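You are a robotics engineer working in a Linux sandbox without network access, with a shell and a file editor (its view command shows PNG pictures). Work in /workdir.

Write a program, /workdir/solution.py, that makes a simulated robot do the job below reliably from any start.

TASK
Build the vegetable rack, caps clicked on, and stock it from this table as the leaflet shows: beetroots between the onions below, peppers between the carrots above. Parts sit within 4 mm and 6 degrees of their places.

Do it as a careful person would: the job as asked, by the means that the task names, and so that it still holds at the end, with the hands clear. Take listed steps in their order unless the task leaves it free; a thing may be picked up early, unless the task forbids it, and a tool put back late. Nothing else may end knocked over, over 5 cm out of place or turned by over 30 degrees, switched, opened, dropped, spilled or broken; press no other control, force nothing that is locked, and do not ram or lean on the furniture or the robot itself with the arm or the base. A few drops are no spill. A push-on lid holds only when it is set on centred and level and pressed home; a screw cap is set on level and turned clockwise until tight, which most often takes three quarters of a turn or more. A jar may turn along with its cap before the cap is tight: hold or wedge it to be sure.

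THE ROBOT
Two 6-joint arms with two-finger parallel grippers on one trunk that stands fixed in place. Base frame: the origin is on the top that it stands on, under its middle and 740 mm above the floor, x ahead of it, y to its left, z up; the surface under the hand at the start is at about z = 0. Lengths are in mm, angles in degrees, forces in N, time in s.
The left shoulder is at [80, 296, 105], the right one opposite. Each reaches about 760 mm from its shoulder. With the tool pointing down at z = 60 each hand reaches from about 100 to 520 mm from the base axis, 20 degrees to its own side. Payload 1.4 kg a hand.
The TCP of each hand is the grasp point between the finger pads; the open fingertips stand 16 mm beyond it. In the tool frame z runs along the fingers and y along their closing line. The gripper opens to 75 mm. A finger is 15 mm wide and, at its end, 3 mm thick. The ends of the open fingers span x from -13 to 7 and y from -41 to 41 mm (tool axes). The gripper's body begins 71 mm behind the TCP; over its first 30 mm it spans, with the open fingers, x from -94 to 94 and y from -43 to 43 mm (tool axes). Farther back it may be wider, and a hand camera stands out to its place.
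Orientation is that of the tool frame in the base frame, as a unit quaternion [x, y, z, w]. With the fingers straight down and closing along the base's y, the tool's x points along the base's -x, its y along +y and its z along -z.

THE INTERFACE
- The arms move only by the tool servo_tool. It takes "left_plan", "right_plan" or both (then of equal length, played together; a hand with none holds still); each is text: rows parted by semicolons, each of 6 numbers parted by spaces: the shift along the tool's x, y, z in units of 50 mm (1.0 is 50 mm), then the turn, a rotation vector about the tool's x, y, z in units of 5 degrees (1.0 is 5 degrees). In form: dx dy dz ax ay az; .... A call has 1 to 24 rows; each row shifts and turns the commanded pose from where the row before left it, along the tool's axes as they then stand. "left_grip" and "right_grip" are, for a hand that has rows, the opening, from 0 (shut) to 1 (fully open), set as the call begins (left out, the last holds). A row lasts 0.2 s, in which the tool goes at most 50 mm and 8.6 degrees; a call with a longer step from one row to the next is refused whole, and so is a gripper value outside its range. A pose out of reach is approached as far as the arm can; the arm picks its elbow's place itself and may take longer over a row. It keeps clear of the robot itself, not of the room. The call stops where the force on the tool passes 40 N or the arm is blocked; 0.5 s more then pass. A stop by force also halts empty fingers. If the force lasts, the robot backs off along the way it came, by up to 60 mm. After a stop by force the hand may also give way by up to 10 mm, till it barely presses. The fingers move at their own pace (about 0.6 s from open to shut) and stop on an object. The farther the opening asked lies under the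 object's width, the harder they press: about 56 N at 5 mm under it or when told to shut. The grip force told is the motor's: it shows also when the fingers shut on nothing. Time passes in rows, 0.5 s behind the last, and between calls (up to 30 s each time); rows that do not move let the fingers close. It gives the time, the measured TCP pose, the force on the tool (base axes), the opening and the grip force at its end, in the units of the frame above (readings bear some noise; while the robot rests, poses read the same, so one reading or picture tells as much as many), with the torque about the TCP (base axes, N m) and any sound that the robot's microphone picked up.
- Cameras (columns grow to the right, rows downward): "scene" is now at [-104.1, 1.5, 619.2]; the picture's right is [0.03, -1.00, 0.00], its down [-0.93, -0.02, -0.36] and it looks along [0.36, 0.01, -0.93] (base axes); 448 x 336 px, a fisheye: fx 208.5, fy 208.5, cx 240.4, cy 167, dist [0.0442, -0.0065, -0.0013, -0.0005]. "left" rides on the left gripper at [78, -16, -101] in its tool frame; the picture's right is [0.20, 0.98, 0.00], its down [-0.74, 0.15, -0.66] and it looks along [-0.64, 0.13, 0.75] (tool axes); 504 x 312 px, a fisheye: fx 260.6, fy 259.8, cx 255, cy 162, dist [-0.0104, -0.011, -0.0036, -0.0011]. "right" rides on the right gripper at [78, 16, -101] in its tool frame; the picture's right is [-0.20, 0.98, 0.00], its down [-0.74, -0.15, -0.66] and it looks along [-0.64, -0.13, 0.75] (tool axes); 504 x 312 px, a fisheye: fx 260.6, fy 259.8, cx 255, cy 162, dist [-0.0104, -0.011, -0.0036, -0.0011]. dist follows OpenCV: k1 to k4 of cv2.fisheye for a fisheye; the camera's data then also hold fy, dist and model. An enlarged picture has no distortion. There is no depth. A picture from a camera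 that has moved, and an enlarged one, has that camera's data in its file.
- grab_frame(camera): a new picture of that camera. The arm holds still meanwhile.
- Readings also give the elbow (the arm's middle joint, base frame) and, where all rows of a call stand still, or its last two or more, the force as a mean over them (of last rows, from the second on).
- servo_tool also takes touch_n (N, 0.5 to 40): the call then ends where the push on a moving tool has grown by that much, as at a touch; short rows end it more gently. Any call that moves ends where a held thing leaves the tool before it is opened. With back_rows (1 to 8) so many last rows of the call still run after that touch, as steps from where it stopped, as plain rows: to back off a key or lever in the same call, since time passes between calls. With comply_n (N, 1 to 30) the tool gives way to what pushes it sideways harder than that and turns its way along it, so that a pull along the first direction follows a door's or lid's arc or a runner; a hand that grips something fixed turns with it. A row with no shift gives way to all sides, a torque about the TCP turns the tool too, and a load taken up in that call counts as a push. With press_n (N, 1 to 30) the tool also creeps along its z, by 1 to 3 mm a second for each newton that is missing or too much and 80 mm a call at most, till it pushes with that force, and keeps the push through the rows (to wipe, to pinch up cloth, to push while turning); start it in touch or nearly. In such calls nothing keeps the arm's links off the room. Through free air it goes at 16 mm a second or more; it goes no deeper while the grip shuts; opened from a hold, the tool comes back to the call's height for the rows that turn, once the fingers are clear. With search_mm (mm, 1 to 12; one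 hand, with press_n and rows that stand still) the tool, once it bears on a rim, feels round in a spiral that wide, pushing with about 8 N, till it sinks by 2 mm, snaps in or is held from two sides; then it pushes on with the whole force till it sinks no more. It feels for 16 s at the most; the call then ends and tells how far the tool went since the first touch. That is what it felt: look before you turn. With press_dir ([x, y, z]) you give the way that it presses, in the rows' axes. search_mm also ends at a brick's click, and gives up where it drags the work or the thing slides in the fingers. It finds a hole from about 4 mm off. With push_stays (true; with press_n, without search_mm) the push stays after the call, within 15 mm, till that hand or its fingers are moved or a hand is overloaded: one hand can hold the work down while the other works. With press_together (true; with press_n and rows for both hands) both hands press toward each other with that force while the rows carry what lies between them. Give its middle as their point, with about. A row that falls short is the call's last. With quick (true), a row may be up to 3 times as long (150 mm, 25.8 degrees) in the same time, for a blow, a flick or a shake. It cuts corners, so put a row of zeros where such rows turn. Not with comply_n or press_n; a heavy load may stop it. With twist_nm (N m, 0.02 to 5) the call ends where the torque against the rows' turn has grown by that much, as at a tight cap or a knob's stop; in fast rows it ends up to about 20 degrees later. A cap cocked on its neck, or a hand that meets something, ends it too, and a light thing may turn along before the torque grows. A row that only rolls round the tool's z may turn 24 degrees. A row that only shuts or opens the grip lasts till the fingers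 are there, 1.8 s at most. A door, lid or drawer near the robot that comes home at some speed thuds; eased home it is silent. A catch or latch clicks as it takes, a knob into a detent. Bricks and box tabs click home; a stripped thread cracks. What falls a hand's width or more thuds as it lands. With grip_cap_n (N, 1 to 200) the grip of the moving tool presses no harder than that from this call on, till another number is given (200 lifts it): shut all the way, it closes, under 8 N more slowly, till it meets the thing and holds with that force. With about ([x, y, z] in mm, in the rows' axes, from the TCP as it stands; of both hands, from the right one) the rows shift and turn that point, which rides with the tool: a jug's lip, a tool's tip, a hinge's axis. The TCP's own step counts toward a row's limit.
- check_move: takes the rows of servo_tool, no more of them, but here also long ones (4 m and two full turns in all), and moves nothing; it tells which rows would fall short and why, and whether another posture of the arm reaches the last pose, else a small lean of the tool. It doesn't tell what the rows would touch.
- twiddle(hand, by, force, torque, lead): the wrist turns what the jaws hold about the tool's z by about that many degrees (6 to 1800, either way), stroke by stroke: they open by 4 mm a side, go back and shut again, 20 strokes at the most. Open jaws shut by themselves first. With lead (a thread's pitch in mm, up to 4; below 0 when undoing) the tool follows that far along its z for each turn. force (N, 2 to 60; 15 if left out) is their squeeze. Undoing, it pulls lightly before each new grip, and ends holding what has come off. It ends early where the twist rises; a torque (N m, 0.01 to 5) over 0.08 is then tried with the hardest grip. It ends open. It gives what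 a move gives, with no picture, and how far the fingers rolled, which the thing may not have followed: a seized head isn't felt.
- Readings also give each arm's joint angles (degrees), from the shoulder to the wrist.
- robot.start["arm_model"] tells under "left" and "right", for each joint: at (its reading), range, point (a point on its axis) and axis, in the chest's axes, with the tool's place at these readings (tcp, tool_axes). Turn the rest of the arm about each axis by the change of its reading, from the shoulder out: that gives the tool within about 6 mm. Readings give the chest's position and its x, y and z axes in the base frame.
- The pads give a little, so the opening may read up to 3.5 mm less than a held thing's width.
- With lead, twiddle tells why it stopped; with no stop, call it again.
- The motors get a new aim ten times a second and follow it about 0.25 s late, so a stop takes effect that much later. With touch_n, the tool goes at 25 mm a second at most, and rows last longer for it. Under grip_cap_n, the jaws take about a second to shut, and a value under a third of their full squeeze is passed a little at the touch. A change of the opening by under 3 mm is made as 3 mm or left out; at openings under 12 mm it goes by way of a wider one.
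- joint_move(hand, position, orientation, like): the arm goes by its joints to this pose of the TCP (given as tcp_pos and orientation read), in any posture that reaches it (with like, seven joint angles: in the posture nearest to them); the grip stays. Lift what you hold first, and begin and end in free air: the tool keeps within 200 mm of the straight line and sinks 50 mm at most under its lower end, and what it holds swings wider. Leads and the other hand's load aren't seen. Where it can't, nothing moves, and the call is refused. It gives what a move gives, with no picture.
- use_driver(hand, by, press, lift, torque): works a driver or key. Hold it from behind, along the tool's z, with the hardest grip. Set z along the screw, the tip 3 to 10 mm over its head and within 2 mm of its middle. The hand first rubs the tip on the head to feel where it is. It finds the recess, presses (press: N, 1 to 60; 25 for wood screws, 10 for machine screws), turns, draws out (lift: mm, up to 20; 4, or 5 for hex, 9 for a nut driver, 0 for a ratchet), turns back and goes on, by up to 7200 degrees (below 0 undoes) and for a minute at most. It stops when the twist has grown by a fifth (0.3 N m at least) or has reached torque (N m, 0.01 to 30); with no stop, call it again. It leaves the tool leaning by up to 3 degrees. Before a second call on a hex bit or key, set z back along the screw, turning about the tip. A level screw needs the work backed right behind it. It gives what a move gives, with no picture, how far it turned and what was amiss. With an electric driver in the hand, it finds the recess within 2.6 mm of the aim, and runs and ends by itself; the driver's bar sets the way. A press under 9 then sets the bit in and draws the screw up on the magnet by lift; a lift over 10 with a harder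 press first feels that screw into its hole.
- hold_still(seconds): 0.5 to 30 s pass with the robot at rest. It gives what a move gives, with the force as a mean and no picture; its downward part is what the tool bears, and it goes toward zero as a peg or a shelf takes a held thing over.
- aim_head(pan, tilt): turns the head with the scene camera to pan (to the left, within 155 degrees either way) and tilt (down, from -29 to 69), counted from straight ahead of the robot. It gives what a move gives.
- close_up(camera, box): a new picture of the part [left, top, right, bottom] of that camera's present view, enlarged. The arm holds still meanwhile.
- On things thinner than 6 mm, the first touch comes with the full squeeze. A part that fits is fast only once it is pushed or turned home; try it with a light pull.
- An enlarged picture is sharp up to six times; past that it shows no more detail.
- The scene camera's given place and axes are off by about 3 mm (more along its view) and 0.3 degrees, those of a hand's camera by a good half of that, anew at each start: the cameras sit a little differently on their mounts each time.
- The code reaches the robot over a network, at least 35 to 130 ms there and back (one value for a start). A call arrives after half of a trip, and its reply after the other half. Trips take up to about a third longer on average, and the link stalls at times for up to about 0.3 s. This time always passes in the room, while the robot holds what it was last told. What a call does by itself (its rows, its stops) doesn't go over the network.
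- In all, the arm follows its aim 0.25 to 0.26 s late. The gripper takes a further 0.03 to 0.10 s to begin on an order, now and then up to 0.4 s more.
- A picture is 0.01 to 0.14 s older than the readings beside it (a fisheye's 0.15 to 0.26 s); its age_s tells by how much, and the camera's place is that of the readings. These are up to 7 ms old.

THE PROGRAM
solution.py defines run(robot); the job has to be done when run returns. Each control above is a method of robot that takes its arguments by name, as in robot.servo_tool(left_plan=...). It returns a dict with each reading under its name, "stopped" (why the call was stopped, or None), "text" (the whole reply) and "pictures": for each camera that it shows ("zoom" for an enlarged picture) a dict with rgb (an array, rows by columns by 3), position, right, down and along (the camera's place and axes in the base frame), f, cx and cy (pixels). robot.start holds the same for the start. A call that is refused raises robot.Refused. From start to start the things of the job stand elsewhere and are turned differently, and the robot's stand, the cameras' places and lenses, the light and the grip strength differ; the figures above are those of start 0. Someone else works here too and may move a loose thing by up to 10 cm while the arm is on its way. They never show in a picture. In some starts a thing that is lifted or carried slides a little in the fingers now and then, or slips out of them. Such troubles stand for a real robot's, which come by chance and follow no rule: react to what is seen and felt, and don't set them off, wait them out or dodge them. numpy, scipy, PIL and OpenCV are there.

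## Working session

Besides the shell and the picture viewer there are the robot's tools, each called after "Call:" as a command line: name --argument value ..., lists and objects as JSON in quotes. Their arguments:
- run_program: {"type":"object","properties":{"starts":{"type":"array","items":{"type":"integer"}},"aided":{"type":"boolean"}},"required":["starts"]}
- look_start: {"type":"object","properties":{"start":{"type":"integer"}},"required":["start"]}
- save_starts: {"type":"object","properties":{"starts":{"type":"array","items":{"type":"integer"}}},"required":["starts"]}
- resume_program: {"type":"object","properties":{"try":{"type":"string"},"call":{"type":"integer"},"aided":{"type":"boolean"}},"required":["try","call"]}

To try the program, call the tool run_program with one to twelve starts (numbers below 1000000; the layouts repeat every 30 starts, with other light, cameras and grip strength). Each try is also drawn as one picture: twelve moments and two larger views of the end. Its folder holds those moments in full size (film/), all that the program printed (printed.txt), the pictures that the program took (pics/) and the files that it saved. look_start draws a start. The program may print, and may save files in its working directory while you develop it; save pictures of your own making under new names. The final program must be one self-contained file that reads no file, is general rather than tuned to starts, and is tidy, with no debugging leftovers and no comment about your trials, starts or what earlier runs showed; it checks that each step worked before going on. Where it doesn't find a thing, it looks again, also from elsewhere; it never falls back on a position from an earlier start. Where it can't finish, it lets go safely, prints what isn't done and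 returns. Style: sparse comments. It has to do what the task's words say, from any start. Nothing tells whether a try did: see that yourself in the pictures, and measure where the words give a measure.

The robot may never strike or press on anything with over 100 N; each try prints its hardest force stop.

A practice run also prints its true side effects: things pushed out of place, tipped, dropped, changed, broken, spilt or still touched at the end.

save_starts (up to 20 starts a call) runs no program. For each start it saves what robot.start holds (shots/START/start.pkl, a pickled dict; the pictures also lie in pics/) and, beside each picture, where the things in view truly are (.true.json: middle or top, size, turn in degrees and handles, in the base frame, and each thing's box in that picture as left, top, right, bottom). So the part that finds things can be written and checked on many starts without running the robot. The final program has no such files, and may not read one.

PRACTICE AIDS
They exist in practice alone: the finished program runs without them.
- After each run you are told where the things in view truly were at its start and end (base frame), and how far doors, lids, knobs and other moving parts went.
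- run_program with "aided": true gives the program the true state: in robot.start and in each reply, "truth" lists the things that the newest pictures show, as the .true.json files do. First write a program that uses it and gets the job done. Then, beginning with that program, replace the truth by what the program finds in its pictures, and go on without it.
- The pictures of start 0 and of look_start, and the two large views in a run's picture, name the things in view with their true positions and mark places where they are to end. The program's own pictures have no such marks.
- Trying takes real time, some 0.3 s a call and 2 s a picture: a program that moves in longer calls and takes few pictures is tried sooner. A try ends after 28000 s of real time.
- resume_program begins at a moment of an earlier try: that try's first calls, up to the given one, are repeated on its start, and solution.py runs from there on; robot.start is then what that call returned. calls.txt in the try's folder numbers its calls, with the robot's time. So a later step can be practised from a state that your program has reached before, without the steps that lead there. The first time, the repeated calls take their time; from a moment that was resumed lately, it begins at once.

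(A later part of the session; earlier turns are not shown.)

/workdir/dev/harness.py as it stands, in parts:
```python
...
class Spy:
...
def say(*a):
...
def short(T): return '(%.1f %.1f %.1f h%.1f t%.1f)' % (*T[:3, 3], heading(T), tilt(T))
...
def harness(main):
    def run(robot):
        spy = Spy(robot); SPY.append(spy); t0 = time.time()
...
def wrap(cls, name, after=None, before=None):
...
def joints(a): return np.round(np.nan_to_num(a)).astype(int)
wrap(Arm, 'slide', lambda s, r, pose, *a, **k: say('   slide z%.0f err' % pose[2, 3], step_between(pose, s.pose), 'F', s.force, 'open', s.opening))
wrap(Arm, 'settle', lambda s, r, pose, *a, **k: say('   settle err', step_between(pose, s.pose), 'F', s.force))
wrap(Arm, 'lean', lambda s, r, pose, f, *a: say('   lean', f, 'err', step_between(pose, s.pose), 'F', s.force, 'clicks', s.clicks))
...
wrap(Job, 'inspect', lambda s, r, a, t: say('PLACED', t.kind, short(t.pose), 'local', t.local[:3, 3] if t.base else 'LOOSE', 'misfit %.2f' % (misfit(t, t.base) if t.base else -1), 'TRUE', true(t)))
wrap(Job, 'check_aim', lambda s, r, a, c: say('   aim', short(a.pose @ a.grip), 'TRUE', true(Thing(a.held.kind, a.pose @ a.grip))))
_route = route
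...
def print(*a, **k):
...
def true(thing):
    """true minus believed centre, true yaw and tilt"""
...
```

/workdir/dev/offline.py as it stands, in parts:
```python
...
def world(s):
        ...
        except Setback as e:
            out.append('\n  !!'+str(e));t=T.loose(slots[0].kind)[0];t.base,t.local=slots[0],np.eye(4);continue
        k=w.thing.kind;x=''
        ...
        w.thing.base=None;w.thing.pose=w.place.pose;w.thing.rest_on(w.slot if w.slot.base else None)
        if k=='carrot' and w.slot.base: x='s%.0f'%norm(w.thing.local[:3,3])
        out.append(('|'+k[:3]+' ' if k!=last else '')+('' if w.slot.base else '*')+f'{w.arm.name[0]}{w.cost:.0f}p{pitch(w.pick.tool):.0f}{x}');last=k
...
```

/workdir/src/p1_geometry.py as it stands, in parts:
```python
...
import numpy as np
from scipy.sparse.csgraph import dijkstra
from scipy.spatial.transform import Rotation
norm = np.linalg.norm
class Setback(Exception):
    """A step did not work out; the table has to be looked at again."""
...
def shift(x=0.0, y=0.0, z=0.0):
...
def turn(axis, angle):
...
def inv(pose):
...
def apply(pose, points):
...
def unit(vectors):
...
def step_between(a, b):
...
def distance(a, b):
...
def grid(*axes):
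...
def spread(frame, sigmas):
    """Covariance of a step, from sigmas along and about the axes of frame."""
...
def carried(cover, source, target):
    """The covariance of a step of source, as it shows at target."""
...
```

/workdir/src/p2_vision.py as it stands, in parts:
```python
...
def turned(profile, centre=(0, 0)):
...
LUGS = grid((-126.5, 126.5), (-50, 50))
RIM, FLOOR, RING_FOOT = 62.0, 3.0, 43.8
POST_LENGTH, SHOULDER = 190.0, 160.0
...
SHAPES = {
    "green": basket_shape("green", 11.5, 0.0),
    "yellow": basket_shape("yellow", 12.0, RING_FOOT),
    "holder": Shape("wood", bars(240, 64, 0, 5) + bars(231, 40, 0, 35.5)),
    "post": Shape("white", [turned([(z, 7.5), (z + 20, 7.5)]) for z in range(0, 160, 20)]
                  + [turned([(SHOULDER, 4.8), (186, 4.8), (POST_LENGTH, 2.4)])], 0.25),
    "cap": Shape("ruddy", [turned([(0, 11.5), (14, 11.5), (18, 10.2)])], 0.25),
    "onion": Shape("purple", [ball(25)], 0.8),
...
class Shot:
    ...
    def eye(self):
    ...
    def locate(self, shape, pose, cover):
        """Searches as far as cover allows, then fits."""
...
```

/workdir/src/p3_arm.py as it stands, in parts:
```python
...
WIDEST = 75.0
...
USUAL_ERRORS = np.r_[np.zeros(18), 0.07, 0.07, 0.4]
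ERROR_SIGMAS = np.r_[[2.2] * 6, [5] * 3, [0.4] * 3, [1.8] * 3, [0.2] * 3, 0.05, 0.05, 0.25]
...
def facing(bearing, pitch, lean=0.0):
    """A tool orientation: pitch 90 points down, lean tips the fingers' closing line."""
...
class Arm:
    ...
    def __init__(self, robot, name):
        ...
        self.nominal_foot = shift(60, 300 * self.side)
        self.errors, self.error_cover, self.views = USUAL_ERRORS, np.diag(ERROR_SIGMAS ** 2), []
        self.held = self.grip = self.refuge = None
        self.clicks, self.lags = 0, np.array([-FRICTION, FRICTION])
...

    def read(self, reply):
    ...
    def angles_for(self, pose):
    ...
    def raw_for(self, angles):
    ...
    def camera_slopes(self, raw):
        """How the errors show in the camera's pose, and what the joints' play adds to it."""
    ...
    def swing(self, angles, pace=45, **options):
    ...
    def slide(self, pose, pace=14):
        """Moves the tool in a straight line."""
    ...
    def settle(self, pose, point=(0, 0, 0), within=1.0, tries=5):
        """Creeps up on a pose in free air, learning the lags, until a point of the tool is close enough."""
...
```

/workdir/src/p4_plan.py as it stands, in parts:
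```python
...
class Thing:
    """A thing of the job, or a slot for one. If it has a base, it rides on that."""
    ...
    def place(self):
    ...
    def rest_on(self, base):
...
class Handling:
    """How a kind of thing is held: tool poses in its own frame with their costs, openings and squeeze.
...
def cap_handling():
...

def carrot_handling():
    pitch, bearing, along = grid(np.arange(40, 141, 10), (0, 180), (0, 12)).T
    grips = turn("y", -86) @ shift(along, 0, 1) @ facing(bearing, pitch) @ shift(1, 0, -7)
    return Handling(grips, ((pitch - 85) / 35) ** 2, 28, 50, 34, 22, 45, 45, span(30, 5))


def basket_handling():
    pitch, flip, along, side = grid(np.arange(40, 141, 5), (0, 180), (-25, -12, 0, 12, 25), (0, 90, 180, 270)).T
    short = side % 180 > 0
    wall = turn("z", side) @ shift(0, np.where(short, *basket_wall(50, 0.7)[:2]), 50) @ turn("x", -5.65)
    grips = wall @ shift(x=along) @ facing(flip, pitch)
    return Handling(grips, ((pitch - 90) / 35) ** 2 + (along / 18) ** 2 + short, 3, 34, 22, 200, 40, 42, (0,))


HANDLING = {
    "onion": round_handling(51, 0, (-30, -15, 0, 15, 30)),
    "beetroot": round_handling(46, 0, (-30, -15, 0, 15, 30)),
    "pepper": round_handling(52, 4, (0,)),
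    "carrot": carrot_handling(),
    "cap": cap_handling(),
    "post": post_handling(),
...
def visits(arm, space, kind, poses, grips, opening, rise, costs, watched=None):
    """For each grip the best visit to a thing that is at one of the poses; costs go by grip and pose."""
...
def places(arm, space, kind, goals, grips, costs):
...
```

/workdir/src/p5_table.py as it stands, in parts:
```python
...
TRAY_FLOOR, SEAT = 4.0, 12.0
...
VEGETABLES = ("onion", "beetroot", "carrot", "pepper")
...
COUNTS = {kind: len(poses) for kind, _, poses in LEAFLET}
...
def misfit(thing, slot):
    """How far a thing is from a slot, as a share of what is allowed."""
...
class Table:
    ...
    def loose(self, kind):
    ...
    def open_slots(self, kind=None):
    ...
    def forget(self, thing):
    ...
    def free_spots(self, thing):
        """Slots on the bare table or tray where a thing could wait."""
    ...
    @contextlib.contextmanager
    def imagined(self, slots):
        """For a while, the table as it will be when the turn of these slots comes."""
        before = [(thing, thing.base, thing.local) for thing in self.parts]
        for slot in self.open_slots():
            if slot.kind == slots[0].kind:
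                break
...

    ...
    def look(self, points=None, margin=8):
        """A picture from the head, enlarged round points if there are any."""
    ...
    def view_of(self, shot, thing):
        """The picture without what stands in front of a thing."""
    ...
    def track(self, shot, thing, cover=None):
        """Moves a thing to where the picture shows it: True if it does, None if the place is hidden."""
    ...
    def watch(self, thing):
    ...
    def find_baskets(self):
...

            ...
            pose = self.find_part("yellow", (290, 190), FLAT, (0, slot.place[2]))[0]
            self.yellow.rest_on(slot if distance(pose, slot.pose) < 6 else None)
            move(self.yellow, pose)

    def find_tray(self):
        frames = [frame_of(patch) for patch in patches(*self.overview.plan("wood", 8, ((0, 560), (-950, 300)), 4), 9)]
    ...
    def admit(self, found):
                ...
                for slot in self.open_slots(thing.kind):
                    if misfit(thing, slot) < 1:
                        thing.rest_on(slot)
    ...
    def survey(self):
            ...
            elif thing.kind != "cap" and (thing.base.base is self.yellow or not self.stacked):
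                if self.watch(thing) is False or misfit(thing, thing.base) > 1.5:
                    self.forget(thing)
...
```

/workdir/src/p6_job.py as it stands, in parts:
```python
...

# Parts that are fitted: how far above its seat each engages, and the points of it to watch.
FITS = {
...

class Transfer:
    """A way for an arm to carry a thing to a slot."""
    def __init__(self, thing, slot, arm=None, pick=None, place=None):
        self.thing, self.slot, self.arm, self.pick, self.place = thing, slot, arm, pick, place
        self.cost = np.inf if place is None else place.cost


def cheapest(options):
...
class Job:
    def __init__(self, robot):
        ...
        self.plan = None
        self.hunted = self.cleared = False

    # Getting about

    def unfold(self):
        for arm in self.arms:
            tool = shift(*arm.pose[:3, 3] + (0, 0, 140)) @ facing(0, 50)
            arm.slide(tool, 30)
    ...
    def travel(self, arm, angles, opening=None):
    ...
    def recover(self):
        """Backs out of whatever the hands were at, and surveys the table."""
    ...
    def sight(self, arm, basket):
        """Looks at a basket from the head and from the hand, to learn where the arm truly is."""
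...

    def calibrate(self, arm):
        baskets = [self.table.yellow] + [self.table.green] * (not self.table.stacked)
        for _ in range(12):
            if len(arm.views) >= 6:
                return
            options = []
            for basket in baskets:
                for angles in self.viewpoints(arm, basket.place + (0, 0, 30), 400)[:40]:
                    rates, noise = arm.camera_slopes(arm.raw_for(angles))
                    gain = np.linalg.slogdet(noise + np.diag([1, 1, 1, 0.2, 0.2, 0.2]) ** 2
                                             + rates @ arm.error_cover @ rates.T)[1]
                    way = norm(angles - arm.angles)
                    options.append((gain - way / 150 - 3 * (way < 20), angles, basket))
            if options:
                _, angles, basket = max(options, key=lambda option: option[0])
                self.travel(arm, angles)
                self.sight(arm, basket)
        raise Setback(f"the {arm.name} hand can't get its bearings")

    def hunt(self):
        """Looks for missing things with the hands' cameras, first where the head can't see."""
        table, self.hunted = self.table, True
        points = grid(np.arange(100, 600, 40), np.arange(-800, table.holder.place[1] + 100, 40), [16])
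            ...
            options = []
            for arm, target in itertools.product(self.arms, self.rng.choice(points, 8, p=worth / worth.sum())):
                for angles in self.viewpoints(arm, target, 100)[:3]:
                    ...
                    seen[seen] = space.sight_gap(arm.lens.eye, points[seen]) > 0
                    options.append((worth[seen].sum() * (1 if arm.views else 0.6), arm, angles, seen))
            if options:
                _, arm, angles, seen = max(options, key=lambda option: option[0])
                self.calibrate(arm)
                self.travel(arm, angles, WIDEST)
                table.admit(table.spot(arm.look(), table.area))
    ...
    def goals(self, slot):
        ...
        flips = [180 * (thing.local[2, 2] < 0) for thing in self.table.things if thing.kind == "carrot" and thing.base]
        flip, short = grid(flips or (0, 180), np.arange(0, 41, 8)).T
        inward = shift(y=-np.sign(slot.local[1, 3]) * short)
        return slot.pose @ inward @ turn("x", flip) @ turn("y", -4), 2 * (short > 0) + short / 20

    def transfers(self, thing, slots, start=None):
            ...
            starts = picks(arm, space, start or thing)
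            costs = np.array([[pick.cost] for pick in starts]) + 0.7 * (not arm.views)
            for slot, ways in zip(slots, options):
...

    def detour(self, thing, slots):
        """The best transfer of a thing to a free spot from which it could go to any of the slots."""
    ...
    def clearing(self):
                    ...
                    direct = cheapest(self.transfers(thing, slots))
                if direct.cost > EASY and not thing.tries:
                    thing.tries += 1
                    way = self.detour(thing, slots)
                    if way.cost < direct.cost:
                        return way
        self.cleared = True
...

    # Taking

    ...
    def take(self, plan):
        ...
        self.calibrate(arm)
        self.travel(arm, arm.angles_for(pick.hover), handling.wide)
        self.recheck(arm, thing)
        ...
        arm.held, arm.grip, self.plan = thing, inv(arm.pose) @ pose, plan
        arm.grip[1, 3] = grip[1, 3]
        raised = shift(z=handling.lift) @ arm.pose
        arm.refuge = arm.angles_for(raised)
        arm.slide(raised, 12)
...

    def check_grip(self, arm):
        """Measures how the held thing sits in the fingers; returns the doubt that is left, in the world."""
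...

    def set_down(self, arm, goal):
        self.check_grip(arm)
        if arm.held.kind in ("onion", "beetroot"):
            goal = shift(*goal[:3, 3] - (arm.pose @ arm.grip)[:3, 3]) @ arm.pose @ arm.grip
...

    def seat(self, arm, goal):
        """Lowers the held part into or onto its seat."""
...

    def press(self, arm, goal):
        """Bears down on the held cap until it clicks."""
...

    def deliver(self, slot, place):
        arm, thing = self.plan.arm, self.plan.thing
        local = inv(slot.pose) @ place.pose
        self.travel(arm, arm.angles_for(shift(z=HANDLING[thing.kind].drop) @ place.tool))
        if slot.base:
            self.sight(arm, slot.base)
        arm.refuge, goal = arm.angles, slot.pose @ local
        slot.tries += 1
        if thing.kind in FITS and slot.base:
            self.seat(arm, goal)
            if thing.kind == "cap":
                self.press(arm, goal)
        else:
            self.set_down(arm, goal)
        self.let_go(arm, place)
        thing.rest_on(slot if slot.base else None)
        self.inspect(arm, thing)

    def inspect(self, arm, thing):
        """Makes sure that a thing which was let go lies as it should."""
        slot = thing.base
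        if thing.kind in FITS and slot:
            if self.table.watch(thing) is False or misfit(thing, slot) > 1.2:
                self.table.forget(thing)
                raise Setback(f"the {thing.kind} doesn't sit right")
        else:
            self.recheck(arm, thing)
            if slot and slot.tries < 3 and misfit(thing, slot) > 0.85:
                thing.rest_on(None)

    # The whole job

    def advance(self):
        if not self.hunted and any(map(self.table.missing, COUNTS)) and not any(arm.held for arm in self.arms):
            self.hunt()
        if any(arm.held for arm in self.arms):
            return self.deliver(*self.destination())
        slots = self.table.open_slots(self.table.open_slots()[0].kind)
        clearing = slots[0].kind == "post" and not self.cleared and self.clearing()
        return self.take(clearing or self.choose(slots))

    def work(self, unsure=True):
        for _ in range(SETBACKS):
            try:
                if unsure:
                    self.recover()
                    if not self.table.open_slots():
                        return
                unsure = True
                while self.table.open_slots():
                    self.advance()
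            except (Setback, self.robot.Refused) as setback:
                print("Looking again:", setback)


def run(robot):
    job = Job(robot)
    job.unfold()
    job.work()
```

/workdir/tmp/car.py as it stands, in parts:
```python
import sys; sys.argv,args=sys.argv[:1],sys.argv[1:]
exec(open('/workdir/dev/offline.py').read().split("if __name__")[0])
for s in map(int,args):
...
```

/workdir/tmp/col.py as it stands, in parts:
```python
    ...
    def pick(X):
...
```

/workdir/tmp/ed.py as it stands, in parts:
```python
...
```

```bash
cd /workdir && python3 - <<'EOF'
exec(open('tmp/ed.py').read())
sub(V,'''[turned([(0, 11.5), (14, 11.5), (18, 10.2)])], 0.25)''','''[turned([(0, 10.7), (14, 10.8), (18, 10)])], 0.3)''')
between(P,'def carrot_handling():','def basket_handling','''def carrot_handling():
    pitch, bearing, along, lean = grid(np.arange(45, 136, 7.5), (0, 180), (-40, -20, 0, 20, 40), (-17, 0, 17)).T
    grips = turn("y", -86) @ shift(along, 0, 1 + along / 20) @ turn("x", lean) @ facing(bearing, pitch) @ shift(1, 0, -10)
    return Handling(grips, ((pitch - 85) / 35) ** 2 + ((along - 15) / 50) ** 2, 27, 50, 34, 22, 45, 45, (0,))


def nudge_handling():
    """The straight edges of both fingers against a carrot's side, their tips just off the floor."""
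    pitch, side = grid(np.arange(50, 91, 5), (-1, 1)).T
    depth = 16 - (9 + 13.5 * np.cos(np.radians(pitch))) / np.sin(np.radians(pitch))
    grips = turn("y", -86) @ shift(x=12) @ facing(-93.6 * side, pitch) @ shift(-20.5, 0, -depth)
    return Handling(grips, ((pitch - 85) / 35) ** 2, 68, 68, 68, 0, 60, 60, (0,))


''')
sub(P,'''    "cap": cap_handling(),''','''    "nudge": nudge_handling(),
    "cap": cap_handling(),''')
sub(A,'''        self.errors, self.error_cover, self.views = USUAL_ERRORS, np.diag(ERROR_SIGMAS ** 2), []
''','''        self.errors, self.error_cover = USUAL_ERRORS, np.diag(ERROR_SIGMAS ** 2)
        self.views, self.outings = [], 0
''')
between(J,'# Parts that are fitted','class Transfer','''# Parts that are fitted: how far above its seat each engages, the depths that it is lowered by, and what to look at.
FITS = {
    "post": (RIM - SEAT, (8, 16, 28, 42), grid([0], [0], (-10, POST_LENGTH))),
    "yellow": (POST_LENGTH - SHOULDER, (10, 20, 32), grid((-140, 140), (-85, 85), (0, RIM))),
    "cap": (POST_LENGTH - SHOULDER - RIM + RING_FOOT, (9,), grid([0], [0], (-30, 30))),
}
EASY, SETBACKS, STEPS = 9.0, 20, 150


''')
sub(J,'''        self.cost = np.inf if place is None else place.cost
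''','''        self.cost, self.grip = np.inf if place is None else place.cost, None
''')
sub(J,'''        self.hunted = self.cleared = False
''','''        self.hunted = self.cleared = False
        self.stage = None
''')
between(J,'    def calibrate(self','    def hunt','''    def calibrate(self, arm):
        baskets = [self.table.yellow, self.table.green]
        while len(arm.views) < 6 and arm.outings < 12:
            arm.outings += 1
            options = []
            for basket in baskets:
                for angles in self.viewpoints(arm, basket.place + (0, 0, 30), 400)[:40]:
                    rates, noise = arm.camera_slopes(arm.raw_for(angles))
                    gain = np.linalg.slogdet(noise + np.diag([1, 1, 1, 0.2, 0.2, 0.2]) ** 2
                                             + rates @ arm.error_cover @ rates.T)[1]
                    way = norm(angles - arm.angles)
                    options.append((gain - way / 150 - 3 * (way < 20), angles, basket))
            if options:
                _, angles, basket = max(options, key=lambda option: option[0])
                self.travel(arm, angles)
                self.sight(arm, basket)

    @property
    def ready_arms(self):
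        return [arm for arm in self.arms if len(arm.views) >= 3]

''')
sub(J,'''itertools.product(self.arms, self.rng.choice''','''itertools.product(self.ready_arms, self.rng.choice''')
sub(J,'''options.append((worth[seen].sum() * (1 if arm.views else 0.6), arm, angles, seen))''','''options.append((worth[seen].sum(), arm, angles, seen))''')
sub(J,'''                self.calibrate(arm)
                self.travel(arm, angles, WIDEST)''','''                self.travel(arm, angles, WIDEST)''')
sub(J,'''        flip, short = grid(flips or (0, 180), np.arange(0, 41, 8)).T
''','''        flip, short = grid(flips or (0, 180), (0, 12, 20, 28, 38)).T
''')
sub(J,'''2 * (short > 0) + short / 20''','''3 * (short > 0) + short / 20''')
sub(J,'''        for arm in self.arms:
            space = self.table.space(arm, thing)''','''        for arm in self.ready_arms:
            space = self.table.space(arm, thing)''')
sub(J,''' for pick in starts]) + 0.7 * (not arm.views)''',''' for pick in starts])''')
sub(J,'''                if direct.cost > EASY and not thing.tries:
                    thing.tries += 1
                    way = self.detour(thing, slots)
                    if way.cost < direct.cost:
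                        return way''','''                if direct.cost > EASY:
                    way = self.detour(thing, slots)
                    if way.cost < direct.cost:
                        return way''')
sub(J,'''        self.calibrate(arm)
        self.travel(arm, arm.angles_for(pick.hover)''','''        self.travel(arm, arm.angles_for(pick.hover)''')
sub(J,'''        arm.grip[1, 3] = grip[1, 3]
''','''        arm.grip[1, 3] = grip[1, 3]
        plan.grip = arm.grip
''')
between(J,'    def check_grip(self','    def set_down','''    def check_grip(self, arm, shot):
        """Measures how the held thing sits in the fingers; returns the doubt that is left, in the world."""
        tool, shot = arm.pose, copy.copy(shot)
        pose = tool @ self.plan.grip
        shot.doubt = np.diag([0.5, 0.5, 0.5, 0.08, 0.08, 0.08]) ** 2
        cover = carried(spread(tool, (3, 0.7, 3, 1, 2.5, 1)), tool, pose)
        fitted, left, matched = shot.locate(SHAPES[arm.held.kind], pose, cover)
        if matched > 0.45:
            pose, cover = fitted, left
        arm.grip = inv(tool) @ pose
        return cover

    def gauge(self, arm, basket):
        """Finds where the held part is, next to a basket, from the hand and the head; returns the doubt."""
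        thing, shot = arm.held, arm.look()
        cover = self.check_grip(arm, shot)
        view, pose = self.table.view_of(shot, basket), arm.pose @ arm.grip
        doubt, view.doubt = carried(shot.doubt, shot.pose, basket.pose), np.zeros((6, 6))
        seen, left, matched = view.locate(SHAPES[basket.kind], basket.pose, doubt)
        if matched > 0.5:
            pose, doubt = basket.pose @ inv(seen) @ pose, left
        thing.pose = pose
        cover = cover + carried(doubt, basket.pose, pose) + np.diag([0.4, 0.4, 0.4, 0.1, 0.1, 0.1]) ** 2
        self.table.track(self.table.look(apply(pose, FITS[thing.kind][2])), thing, cover)
        arm.grip = inv(arm.pose) @ thing.pose
        return cover

''')
sub(J,'''        self.check_grip(arm)
        if arm.held.kind in''','''        self.check_grip(arm, arm.look())
        if arm.held.kind in''')
between(J,'    def seat(self','    def press(self','''    def seat(self, arm, basket, local):
        """Lowers the held part into or onto its seat, trying a little to each side if it meets the rim."""
        entry, depths, _ = FITS[arm.held.kind]
        for aside in (0, 0, 2.5, -2.5, 4.5, -4.5):
            for _ in range(4):
                cover = self.gauge(arm, basket)
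                goal = shift(*aside * np.linalg.eigh(cover[:2, :2])[1][:, 1]) @ basket.pose @ local
                over = shift(z=entry + 5) @ goal
                miss = norm(step_between(over, arm.pose @ arm.grip) * (1, 1, 0.3, 0.7, 0.7, 1))
                arm.settle(over @ inv(arm.grip), arm.grip[:3, 3], 0.7)
                if miss < 2:
                    break
            if self.lower(arm, basket, goal):
                return goal
            arm.swing(arm.refuge, 8)
            self.sight(arm, basket)
        raise Setback(f"the {arm.held.kind} doesn't go home")

    def lower(self, arm, basket, goal):
        """Whether the held part goes down to its seat."""
        kind = arm.held.kind
        entry, depths, _ = FITS[kind]
        for depth in depths:
            arm.slide(shift(z=entry - depth) @ goal @ inv(arm.grip), 3)
            reached = goal[2, 3] + entry - (arm.pose @ arm.grip)[2, 3]
            if reached < min(0.55 * depth, 10):
                return False
        if kind == "yellow":
            self.gauge(arm, basket)
            return apply(arm.pose @ arm.grip, np.c_[LUGS, np.zeros(4)])[:, 2].max() < goal[2, 3] + 15
        return True

''')
between(J,'    def deliver(self','    def inspect','''    def deliver(self, slot, place):
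        arm, thing, basket = self.plan.arm, self.plan.thing, slot.base
        local = inv(slot.pose) @ place.pose
        self.travel(arm, arm.angles_for(shift(z=HANDLING[thing.kind].drop) @ place.tool))
        if basket:
            self.sight(arm, basket)
        arm.refuge = arm.angles
        slot.tries += 1
        if thing.kind in FITS and basket:
            goal = self.seat(arm, basket, slot.local @ local)
            if thing.kind == "cap":
                self.press(arm, goal)
        else:
            self.set_down(arm, slot.pose @ local)
        self.let_go(arm, place)
        thing.rest_on(slot if basket else None)
        if thing.kind in FITS and basket:
            thing.local = local
        self.inspect(arm, thing)

    def nudge(self, carrot):
        """Pushes a carrot sideways to its place; tells whether there was a way."""
        handling, slot = HANDLING["nudge"], carrot.base
        goal = slot.pose @ turn("x", 180 * (carrot.local[2, 2] < 0)) @ turn("y", -4)
        goal = goal @ turn("z", 180 * (goal[2, 0] > 0))
        way = unit(goal[:3, 3] - carrot.place)
        options = [Transfer(carrot, slot)]
        for arm in self.ready_arms:
            space = self.table.space(arm, carrot)
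            costs = np.where((goal @ handling.grips)[:, :3, 0] @ way > 0.5, handling.costs, np.inf)[:, None]
            starts = visits(arm, space, "nudge", (shift(*-7 * way) @ carrot.pose)[None], handling.grips, 68, 60, costs)
            ends = places(arm, space, "nudge", goal[None], handling.grips, [[start.cost] for start in starts])
            options += [Transfer(carrot, slot, arm, *pair) for pair in zip(starts, ends)]
        plan = cheapest(options)
        if not np.isfinite(plan.cost):
            return False
        arm = plan.arm
        self.travel(arm, arm.angles_for(shift(z=60) @ plan.pick.tool), 68)
        self.sight(arm, slot.base)
        arm.refuge = arm.angles
        arm.settle(plan.pick.tool)
        arm.slide(plan.place.tool, 2)
        arm.settle(plan.place.tool, within=1.5, tries=2)
        arm.slide(shift(*-8 * way + (0, 0, 4)) @ plan.place.tool, 4)
        arm.swing(arm.refuge, 12)
        arm.refuge, carrot.pose = None, goal
        self.recheck(arm, carrot)
        return True

''')
between(J,'    def inspect','    # The whole job','''    def inspect(self, arm, thing):
        """Makes sure that a thing which was let go lies as it should."""
        slot = thing.base
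        if thing.kind in FITS and slot:
            if self.table.watch(thing) is False or misfit(thing, slot) > 1.2:
                self.table.forget(thing)
                raise Setback(f"the {thing.kind} doesn't sit right")
            return
        self.recheck(arm, thing)
        for _ in range(2):
            if thing.kind == "carrot" and slot and abs(thing.local[1, 3]) > 3 > abs(thing.local[2, 3]):
                self.nudge(thing)
        if slot and slot.tries < 3 and misfit(thing, slot) > 0.85:
            thing.rest_on(None)

''')
between(J,'    def advance(self','def run(','''    def advance(self):
        if any(arm.held for arm in self.arms):
            return self.deliver(*self.destination())
        for arm in self.arms:
            self.calibrate(arm)
        if not self.hunted and any(map(self.table.missing, COUNTS)):
            self.hunt()
        kind = self.table.open_slots()[0].kind
        if kind != self.stage and kind in ("post", "yellow", "carrot"):
            self.stage = kind
            return self.recover()
        clearing = kind == "post" and not self.cleared and self.clearing()
        return self.take(clearing or self.choose(self.table.open_slots(kind)))

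    def work(self, unsure=True):
        setbacks = 0
        for _ in range(STEPS):
            try:
                if unsure or not self.table.open_slots():
                    self.recover()
                    unsure = False
                if not self.table.open_slots():
                    return
                self.advance()
            except (Setback, self.robot.Refused) as setback:
                print("Looking again:", setback)
                unsure, setbacks = True, setbacks + 1
                if setbacks == SETBACKS:
                    return


''')
sub(T,'''                if self.watch(thing) is False or misfit(thing, thing.base) > 1.5:''','''                limit = 0.9 if thing.kind in VEGETABLES and thing.base.tries < 3 else 1.5
                if self.watch(thing) is False or misfit(thing, thing.base) > limit:''')
sub(T,'''                    if misfit(thing, slot) < 1:''','''                    if misfit(thing, slot) < (0.6 if thing.kind in VEGETABLES else 1):''')
H='/workdir/dev/harness.py'
sub(H,'''wrap(Job, 'check_aim', lambda s, r, a, c: say('   aim', short(a.pose @ a.grip), 'TRUE', true(Thing(a.held.kind, a.pose @ a.grip))))''',
'''wrap(Job, 'gauge', lambda s, r, a, b: say('   gauge', short(a.pose @ a.grip), 'TRUE', true(Thing(a.held.kind, a.pose @ a.grip)), true(b)[1:2] if true(b) else None))
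wrap(Job, 'lower', lambda s, r, a, b, g: say('LOWERED', r, step_between(g, a.pose @ a.grip)), lambda s, a, b, g: say('   from', step_between(g, a.pose @ a.grip)))
wrap(Job, 'nudge', lambda s, r, c: say('NUDGED', r, c.local[:3, 3], true(c)), lambda s, c: say('NUDGE', c.local[:3, 3]))
wrap(Job, 'recheck', lambda s, r, a, t: say('   recheck', t.kind, short(t.pose), true(t)))''')
sub(H,'''step_between(pose, s.pose), 'F', s.force, 'open', s.opening))''','''step_between(pose, s.pose), 'F', s.force, 'open', s.opening, *(['part', step_between(pose @ s.grip, s.pose @ s.grip)[:3]] if s.held else [])))''')
sub(H,'''say('   settle err', step_between(pose, s.pose), 'F', s.force))''','''say('   settle err', step_between(pose, s.pose), 'F', s.force, *(['part', step_between(pose @ s.grip, s.pose @ s.grip)[:3]] if s.held else [])))''')
sub('/workdir/dev/offline.py',"T.loose(slots[0].kind)[0];t.base,t.local=slots[0],np.eye(4);continue","(T.loose(slots[0].kind) or [None])[0]\n            if t is None:break\n            t.base,t.local=slots[0],np.eye(4);continue")
EOF
export OMP_NUM_THREADS=1 OPENBLAS_NUM_THREADS=1; (timeout 560 python3 dev/offline.py 0 1 2 3 4 8 10 > tmp/o1 2>&1 &) ; timeout 560 python3 dev/offline.py 13 15 18 21 23 25 26 > tmp/o2 2>&1; sleep 15; cat tmp/o1 tmp/o2
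```

```text
0 47s [290. -85.] |oni r3p65 r3p75 r1p90 r4p72 |bee r0p80 r0p90 |cap *r10p85 |car *r8p82 |pos l2p45 l1p45 l0p65 l0p70 |yel l3p55h0.4 |cap r6p55h0.6 l5p60 l4p60 r4p60 |car r5p67s20 *l8p60 r7p52s28 |pep r1p60 r1p60
1 23s [232.  51.] |oni l3p75 r3p75 r1p90 r4p75 |bee r0p90 r0p90 |pos l0p65 l0p65 l0p65 l0p65 |yel l5p45 |cap r7p50h0.7 r6p60h1.0 l5p55h0.2 l4p60 |car r5p67s20 *l6p75 l5p67s20 |pep r1p60 
  !!a pepper is not to be found
2 25s [ 251. -343.] |oni r3p50 r3p75 r1p80 r3p75 |bee r0p70 r0p90 |car *r10p90 |pos r1p50 r0p60 r0p60 r0p55 |yel r4p55h0.4 |cap r8p50h1.0 r6p50h0.5 r4p60 r5p50 |car r10p71s38 *r9p73 r4p73s0 |pep r1p60 r1p60
3 41s [271. -47.] |oni r3p65 r3p75 r1p90 r3p75 |bee r0p70 r0p90 |cap *r9p80 |pos l1p50 l1p50 l0p70 l0p70 |yel l2p60h0.5 |cap r6p60h0.7 r5p60h0.2 l5p60 r7p65 |car l5p67s20 *r7p75 l5p67s20 |pep r1p60 r1p60
4 41s [ 272. -332.] |oni r2p75 r3p75 r2p75 r3p75 |bee r0p70 r0p90 |cap *r9p80 |car *r9p82 |pos r0p65 r0p65 r0p65 r0p65 |yel r4p60h0.8 |cap r6p55h0.4 r6p50 r4p60 r4p60 |car r8p73s38 *r4p82 r4p73s0 |pep r1p60 r1p60
13 25s [ 274. -273.] |oni r2p75 r3p75 r2p70 r3p75 |bee r0p70 r0p90 |car *r9p82 |pos r0p60 r0p55 r1p50 l0p55 |yel r3p60h0.2 |cap l7p50h1.0 r5p55 r4p60 r4p65 |car r8p73s38 r4p73s0 |pep r1p60 r1p60
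15 36s [ 255. -271.] |oni r2p75 r3p75 r2p75 r3p75 |bee r0p70 r0p90 |pos r0p55 r1p50 l0p60 l0p60 |yel r3p55 |cap l6p55h0.8 r5p60 r5p60 r5p55 |car *r11p90 r10p67s38 *r7p73 r4p73s0 |pep r1p60 r1p60
18 26s [177.  62.] |oni l2p75 r3p75 r1p90 r3p75 |bee r0p80 r0p80 |pos l1p55 l0p60 l0p65 l0p65 |yel l1p64 |cap l7p50h1.0 r6p55h1.0 l6p60h1.0 r4p60 |car l5p75s20 *l5p83 l5p75s20 |pep r1p60 r1p60
21 18s [ 275. -239.] |oni r3p72 r3p75 r1p80 r3p75 |bee r0p70 r0p90 |pos r0p60 r0p55 l0p60 l0p60 |yel r3p64h0.2 |cap r6p60h0.7 r5p55 r4p60 r4p65 |car r8p73s38 
  !!no way to move a carrot |pep r1p60 r1p60
23 25s [212.  -5.] |oni r3p50 r3p75 r1p90 r4p75 |bee r0p70 r0p90 |pos l1p70h0.2 l0p70 l0p65 l0p65 |yel r1p64 |cap l6p65h1.0 r6p65h1.0 l5p60 r4p60 |car r7p62s0 *l5p60 l4p73s0 |pep r0p70 r1p60
25 22s [210.  35.] |oni r3p50 r3p75 r1p80 r3p75 |bee r0p70 r0p90 |pos l1p70h0.2 l1p70h0.2 l0p65 l0p65 |yel l2p60 |cap r6p60h1.0 l6p65h1.0 r4p60 l4p60 |car l6p68s28 l5p71s0 |pep r1p60 r1p60
26 30s [ 249. -264.] |oni r2p75 r3p75 r1p70 r3p75 |bee r0p70 r0p90 |car *r11p75 |pos r0p60 r0p60 l0p55 l0p60 |yel r4p64h0.2 |cap l6p55h1.0 r5p55 r4p60 r7p50 |car r11p62s38 l14p43s0 |pep r1p60 r1p60
```

```bash
cd /workdir && python3 - <<'EOF'
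exec(open('tmp/ed.py').read())
sub(G,'''from scipy.sparse.csgraph''','''from scipy.optimize import linear_sum_assignment
from scipy.sparse.csgraph''')
sub(P,'''27, 50, 34, 22, 45, 45, (0,))''','''27, 46, 34, 22, 45, 45, (0,))''')
sub(J,'''EASY, SETBACKS,''','''LATE = ("cap", "carrot", "pepper")
EASY, SETBACKS,''')
sub(J,'''        self.stage = None
''','''        self.stage, self.flips = None, (0, 180)
''')
sub(J,'''grid(flips or (0, 180), (0, 12''','''grid(flips or self.flips, (0, 12''')
sub(J,'''3 * (short > 0) + short / 20''','''5 * (short > 0) + short / 20''')
between(J,'    def detour(self','    # Taking','''    def pairings(self, slots):
        """The best way to share out the loose things among slots, as one transfer for each."""
        ways = [self.transfers(thing, slots) for thing in self.table.loose(slots[0].kind)]
        costs = np.reshape([min(way.cost, 25) for row in ways for way in row], (-1, len(slots)))
        return [ways[row][column] for row, column in zip(*linear_sum_assignment(costs))]

    def detour(self, thing, slot):
        """The best transfer of a thing to a free spot from which it can go on to the slot."""
        spots = self.table.free_spots(thing)
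        ways = sorted(self.transfers(thing, [spots[k] for k in self.rng.permutation(len(spots))[:40]]),
                      key=lambda way: way.cost)
        with self.table.imagined(slot.kind):
            for way in ways:
                if np.isfinite(way.cost):
                    way.cost += self.transfers(thing, [slot], way.slot)[0].cost
        return cheapest(ways + [Transfer(thing, None)])

    def clearing(self):
        """A transfer that saves a thing from being walled in by the rack, or turns it round, if one is needed."""
        for kind in LATE:
            options = []
            with self.table.imagined(kind):
                for flip in self.flips[:2 if kind == "carrot" else 1]:
                    either, self.flips = self.flips, (flip,)
                    ways, self.flips = self.pairings(self.table.open_slots(kind)), either
                    options.append((sum(min(way.cost, 25) for way in ways), flip, ways))
            _, flip, ways = min(options)
            if kind == "carrot":
                self.flips = (flip,)
            for direct in ways:
                way = self.detour(direct.thing, direct.slot) if direct.cost > EASY else direct
                if way.cost < direct.cost - 1:
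                    return way
        self.cleared = True
        return None

    def choose(self, slots):
        """The next transfer. Where parts get in each other's way, the hardest of the slots goes first."""
        kind = slots[0].kind
        things = self.table.loose(kind)
        if not things:
            raise Setback(f"a {kind} is not to be found")
        if kind in LATE:
            way = cheapest(self.pairings(slots))
        else:
            way = max((cheapest(ways) for ways in zip(*(self.transfers(thing, slots) for thing in things))),
                      key=lambda way: way.cost)
        if way.cost > 2 * EASY:
            way = cheapest([way] + [self.detour(thing, way.slot) for thing in things[:2]])
        if not np.isfinite(way.cost):
            raise Setback(f"no way to move a {kind}")
        return way

''')
sub(T,'''    def imagined(self, slots):
        """For a while, the table as it will be when the turn of these slots comes."""''','''    def imagined(self, kind):
        """For a while, the table as it will be when the turn of a kind of things comes."""''')
sub(T,'''            if slot.kind == slots[0].kind:''','''            if slot.kind == kind:''')
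EOF
export OMP_NUM_THREADS=1 OPENBLAS_NUM_THREADS=1; (timeout 560 python3 dev/offline.py 0 2 3 4 8 10 > tmp/o1 2>&1 &) ; timeout 560 python3 dev/offline.py 13 15 18 21 23 25 26 > tmp/o2 2>&1; sleep 15; cat tmp/o1 tmp/o2 | sed 's/|oni.*|bee [^|]*//'
```

```text
0 33s [290. -85.] |cap *r10p85 |car *r10p90 |pos l2p45 l1p45 l0p65 l0p70 |yel l3p55h0.4 |cap r4p60 l4p60 l5p60 r7p55h0.6 |car r5p71s0 r7p67s20 |pep r1p70 r1p60
2 42s [ 251. -343.] |car *r14p82 |pos r1p50 r0p60 r0p60 r0p55 |yel r4p55h0.4 |cap r4p60 r4p60 r6p50h0.5 r8p50h1.0 |car *r5p75 r4p73s0 *r16p73 r11p71s38 |pep r1p60 r1p60
3 36s [271. -47.] |cap *r9p80 |car *r7p90 |pos l1p50 l1p50 l0p70 l0p70 |yel l2p60h0.5 |cap r4p65 l5p60 r5p60h0.2 r6p55h0.6 |car r5p71s0 r7p67s20 |pep r0p70 r1p60
4 28s [ 272. -332.] |cap *r9p80 |car *r13p82 |pos r0p65 r0p65 r0p65 r0p65 |yel r4p60h0.8 |cap r4p60 r4p60 r6p50 r6p55h0.4 |car r4p73s0 r12p71s38 |pep r1p60 r1p60
8 67s [ 270. -269.] |cap *r9p80 |car *r13p75 |cap *r9p80 |pos r0p60 r0p55 l0p55 l0p55 |yel r4p64h0.2 |cap r4p60 r4p65 r5p60 l6p55h0.4 |car *l4p90 r4p73s0 *r12p73 r10p73s38 |pep r1p60 r1p60
13 31s [ 274. -273.] |car *r10p82 |pos r0p60 r0p55 r1p50 l0p55 |yel r3p60h0.2 |cap r4p65 r4p60 r5p55 l7p50h1.0 |car r4p73s0 r10p73s38 |pep r1p60 r1p60
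15 28s [ 255. -271.] |pos r0p55 r1p50 l0p60 l0p60 |yel r3p55 |cap r4p65 r4p60 r5p55 l6p55h0.8 |car r4p73s0 *r16p75 l15p43s12 |pep r1p60 r1p60
18 24s [177.  62.] |car *r8p75 |pos l1p55 l0p60 l0p65 l0p65 |yel l1p64 |cap r4p60 l6p60h1.0 r6p55h1.0 l7p50h1.0 |car l5p67s0 r7p67s20 |pep r0p70 r1p60
21 28s [ 275. -239.] |pos r0p60 r0p55 l0p60 l0p60 |yel r3p64h0.2 |cap r4p65 r4p60 r5p55 l6p55h1.0 |car *r4p90 r4p73s0 
  !!no way to move a carrot |pep r1p70 r1p60
23 25s [212.  -5.] |pos l1p70h0.2 l0p70 l0p65 l0p65 |yel r1p64 |cap r4p60 l4p60 r6p65h1.0 l6p65h1.0 |car l6p71s0 *l7p67 r6p71s0 |pep r0p70 r1p60
25 21s [210.  35.] |pos l1p70h0.2 l1p70h0.2 l0p65 l0p65 |yel l2p60 |cap l4p60 r4p60 l6p65h1.0 r6p60h1.0 |car r7p62s0 l11p60s38 |pep r1p60 r1p60
26 46s [ 249. -264.] |car *r13p75 *r7p82 |pos r0p60 r0p60 l0p55 l0p60 |yel r4p64h0.2 |cap r4p60 r4p60 r5p55 l7p50h1.0 |car *l4p90 r4p73s0 
  !!no way to move a carrot |pep r1p60 r1p60
```

```bash
cd /workdir && python3 - <<'EOF'
exec(open('tmp/ed.py').read())
sub(J,'''            thing.local = local
''','''            thing.local = np.eye(4)
''')
sub(J,'''        if kind in LATE:
            way = cheapest(self.pairings(slots))
        else:
            way = max((cheapest(ways) for ways in zip(*(self.transfers(thing, slots) for thing in things))),
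                      key=lambda way: way.cost)
''','''        ways = self.pairings(slots) if kind in LATE else [
            cheapest(ways) for ways in zip(*(self.transfers(thing, slots) for thing in things))]
        way = max(ways, key=lambda way: way.cost)
        if kind in LATE and (kind != "carrot" or way.cost > 2 * EASY):
            way = cheapest(ways)
''')
sub(T,'''            self.yellow.rest_on(slot if distance(pose, slot.pose) < 6 else None)
''','''            self.yellow.rest_on(slot if distance(pose, slot.pose) < 6 else None)
            if self.stacked:
                self.yellow.local = np.eye(4)
''')
sub('/workdir/dev/offline.py',"        if k=='carrot' and w.slot.base: x=","        if k in FITS and w.slot.base: w.thing.local=np.eye(4)\n        if k=='carrot' and w.slot.base: x=")
EOF
export OMP_NUM_THREADS=1 OPENBLAS_NUM_THREADS=1; (timeout 560 python3 dev/offline.py 0 2 4 8 10 14 > tmp/o1 2>&1 &) ; timeout 560 python3 dev/offline.py 13 15 18 21 23 25 26 > tmp/o2 2>&1; sleep 25; cat tmp/o1 tmp/o2 | sed 's/|oni.*|bee [^|]*//'
```

```text
0 33s [290. -85.] |cap *r10p85 |car *r10p90 |pos l2p45 l1p45 l0p65 l0p70 |yel l3p55h0.4 |cap r4p60 l4p60 l5p60 r7p55h0.6 |car r7p67s20 r5p71s0 |pep r1p70 r1p60
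2 24s [ 251. -343.] |car *r14p82 |pos r1p50 r0p60 r0p60 r0p55 |yel r4p55h0.4 |cap r4p60 r4p60 r7p50h0.5 r8p50h1.0 |car r15p71s38 r4p73s0 |pep r1p60 r1p60
4 33s [ 272. -332.] |cap *r9p80 |car *r13p82 |pos r0p65 r0p65 r0p65 r0p65 |yel r4p60h0.8 |cap r4p60 r4p60 r6p50 r6p55h0.4 |car r12p71s38 r4p73s0 |pep r1p60 r1p60
8 51s [ 270. -269.] |cap *r9p80 |car *r13p75 |cap *r9p80 |pos r0p60 r0p55 l0p55 l0p55 |yel r4p64h0.2 |cap r4p60 r4p65 r5p60 l6p55h0.4 |car r10p73s38 r6p67s0 |pep r1p60 r1p60
10 25s [ 273. -337.] |cap *r10p80 |pos r0p60 r0p65 r0p60 r0p55 |yel r4p60h0.5 |cap r4p60 r4p65 r5p55 r6p55h0.5 |car r17p62s20 r10p73s38 |pep r1p60 r1p60
13 25s [ 274. -273.] |car *r10p82 |pos r0p60 r0p55 r1p50 l0p55 |yel r3p60h0.2 |cap r4p65 r4p60 r5p55 l7p50h1.0 |car r10p73s38 r4p73s0 |pep r1p60 r1p60
15 23s [ 255. -271.] |pos r0p55 r1p50 l0p60 l0p60 |yel r3p55 |cap r4p65 r4p60 r5p55 l6p55h0.8 |car r4p73s0 *r16p75 l15p43s12 |pep r1p60 r1p60
18 23s [177.  62.] |car *r8p75 |pos l1p55 l0p60 l0p65 l0p65 |yel l1p64 |cap r4p60 l6p60h1.0 r6p55h1.0 l7p50h1.0 |car r7p67s20 l5p67s0 |pep r0p70 r1p60
21 18s [ 275. -239.] |pos r0p60 r0p55 l0p60 l0p60 |yel r3p64h0.2 |cap r4p65 r4p60 r5p55 l6p55h1.0 |car r4p73s0 
  !!no way to move a carrot |pep r1p70 r1p60
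23 18s [212.  -5.] |pos l1p70h0.2 l0p70 l0p65 l0p65 |yel r1p64 |cap r4p60 l4p60 r6p65h1.0 l6p65h1.0 |car r9p60s20 r8p71s0 |pep r0p70 r1p60
25 19s [210.  35.] |pos l1p70h0.2 l1p70h0.2 l0p65 l0p65 |yel l2p60 |cap l4p60 r4p60 l6p65h1.0 r6p60h1.0 |car l8p68s28 l5p71s0 |pep r0p70 r1p60
26 36s [ 249. -264.] |car *r13p75 *r7p82 |pos r0p60 r0p60 l0p55 l0p60 |yel r4p64h0.2 |cap r4p60 r4p60 r5p55 l7p50h1.0 |car r12p62s38 r6p71s0 |pep r1p60 r1p60
```

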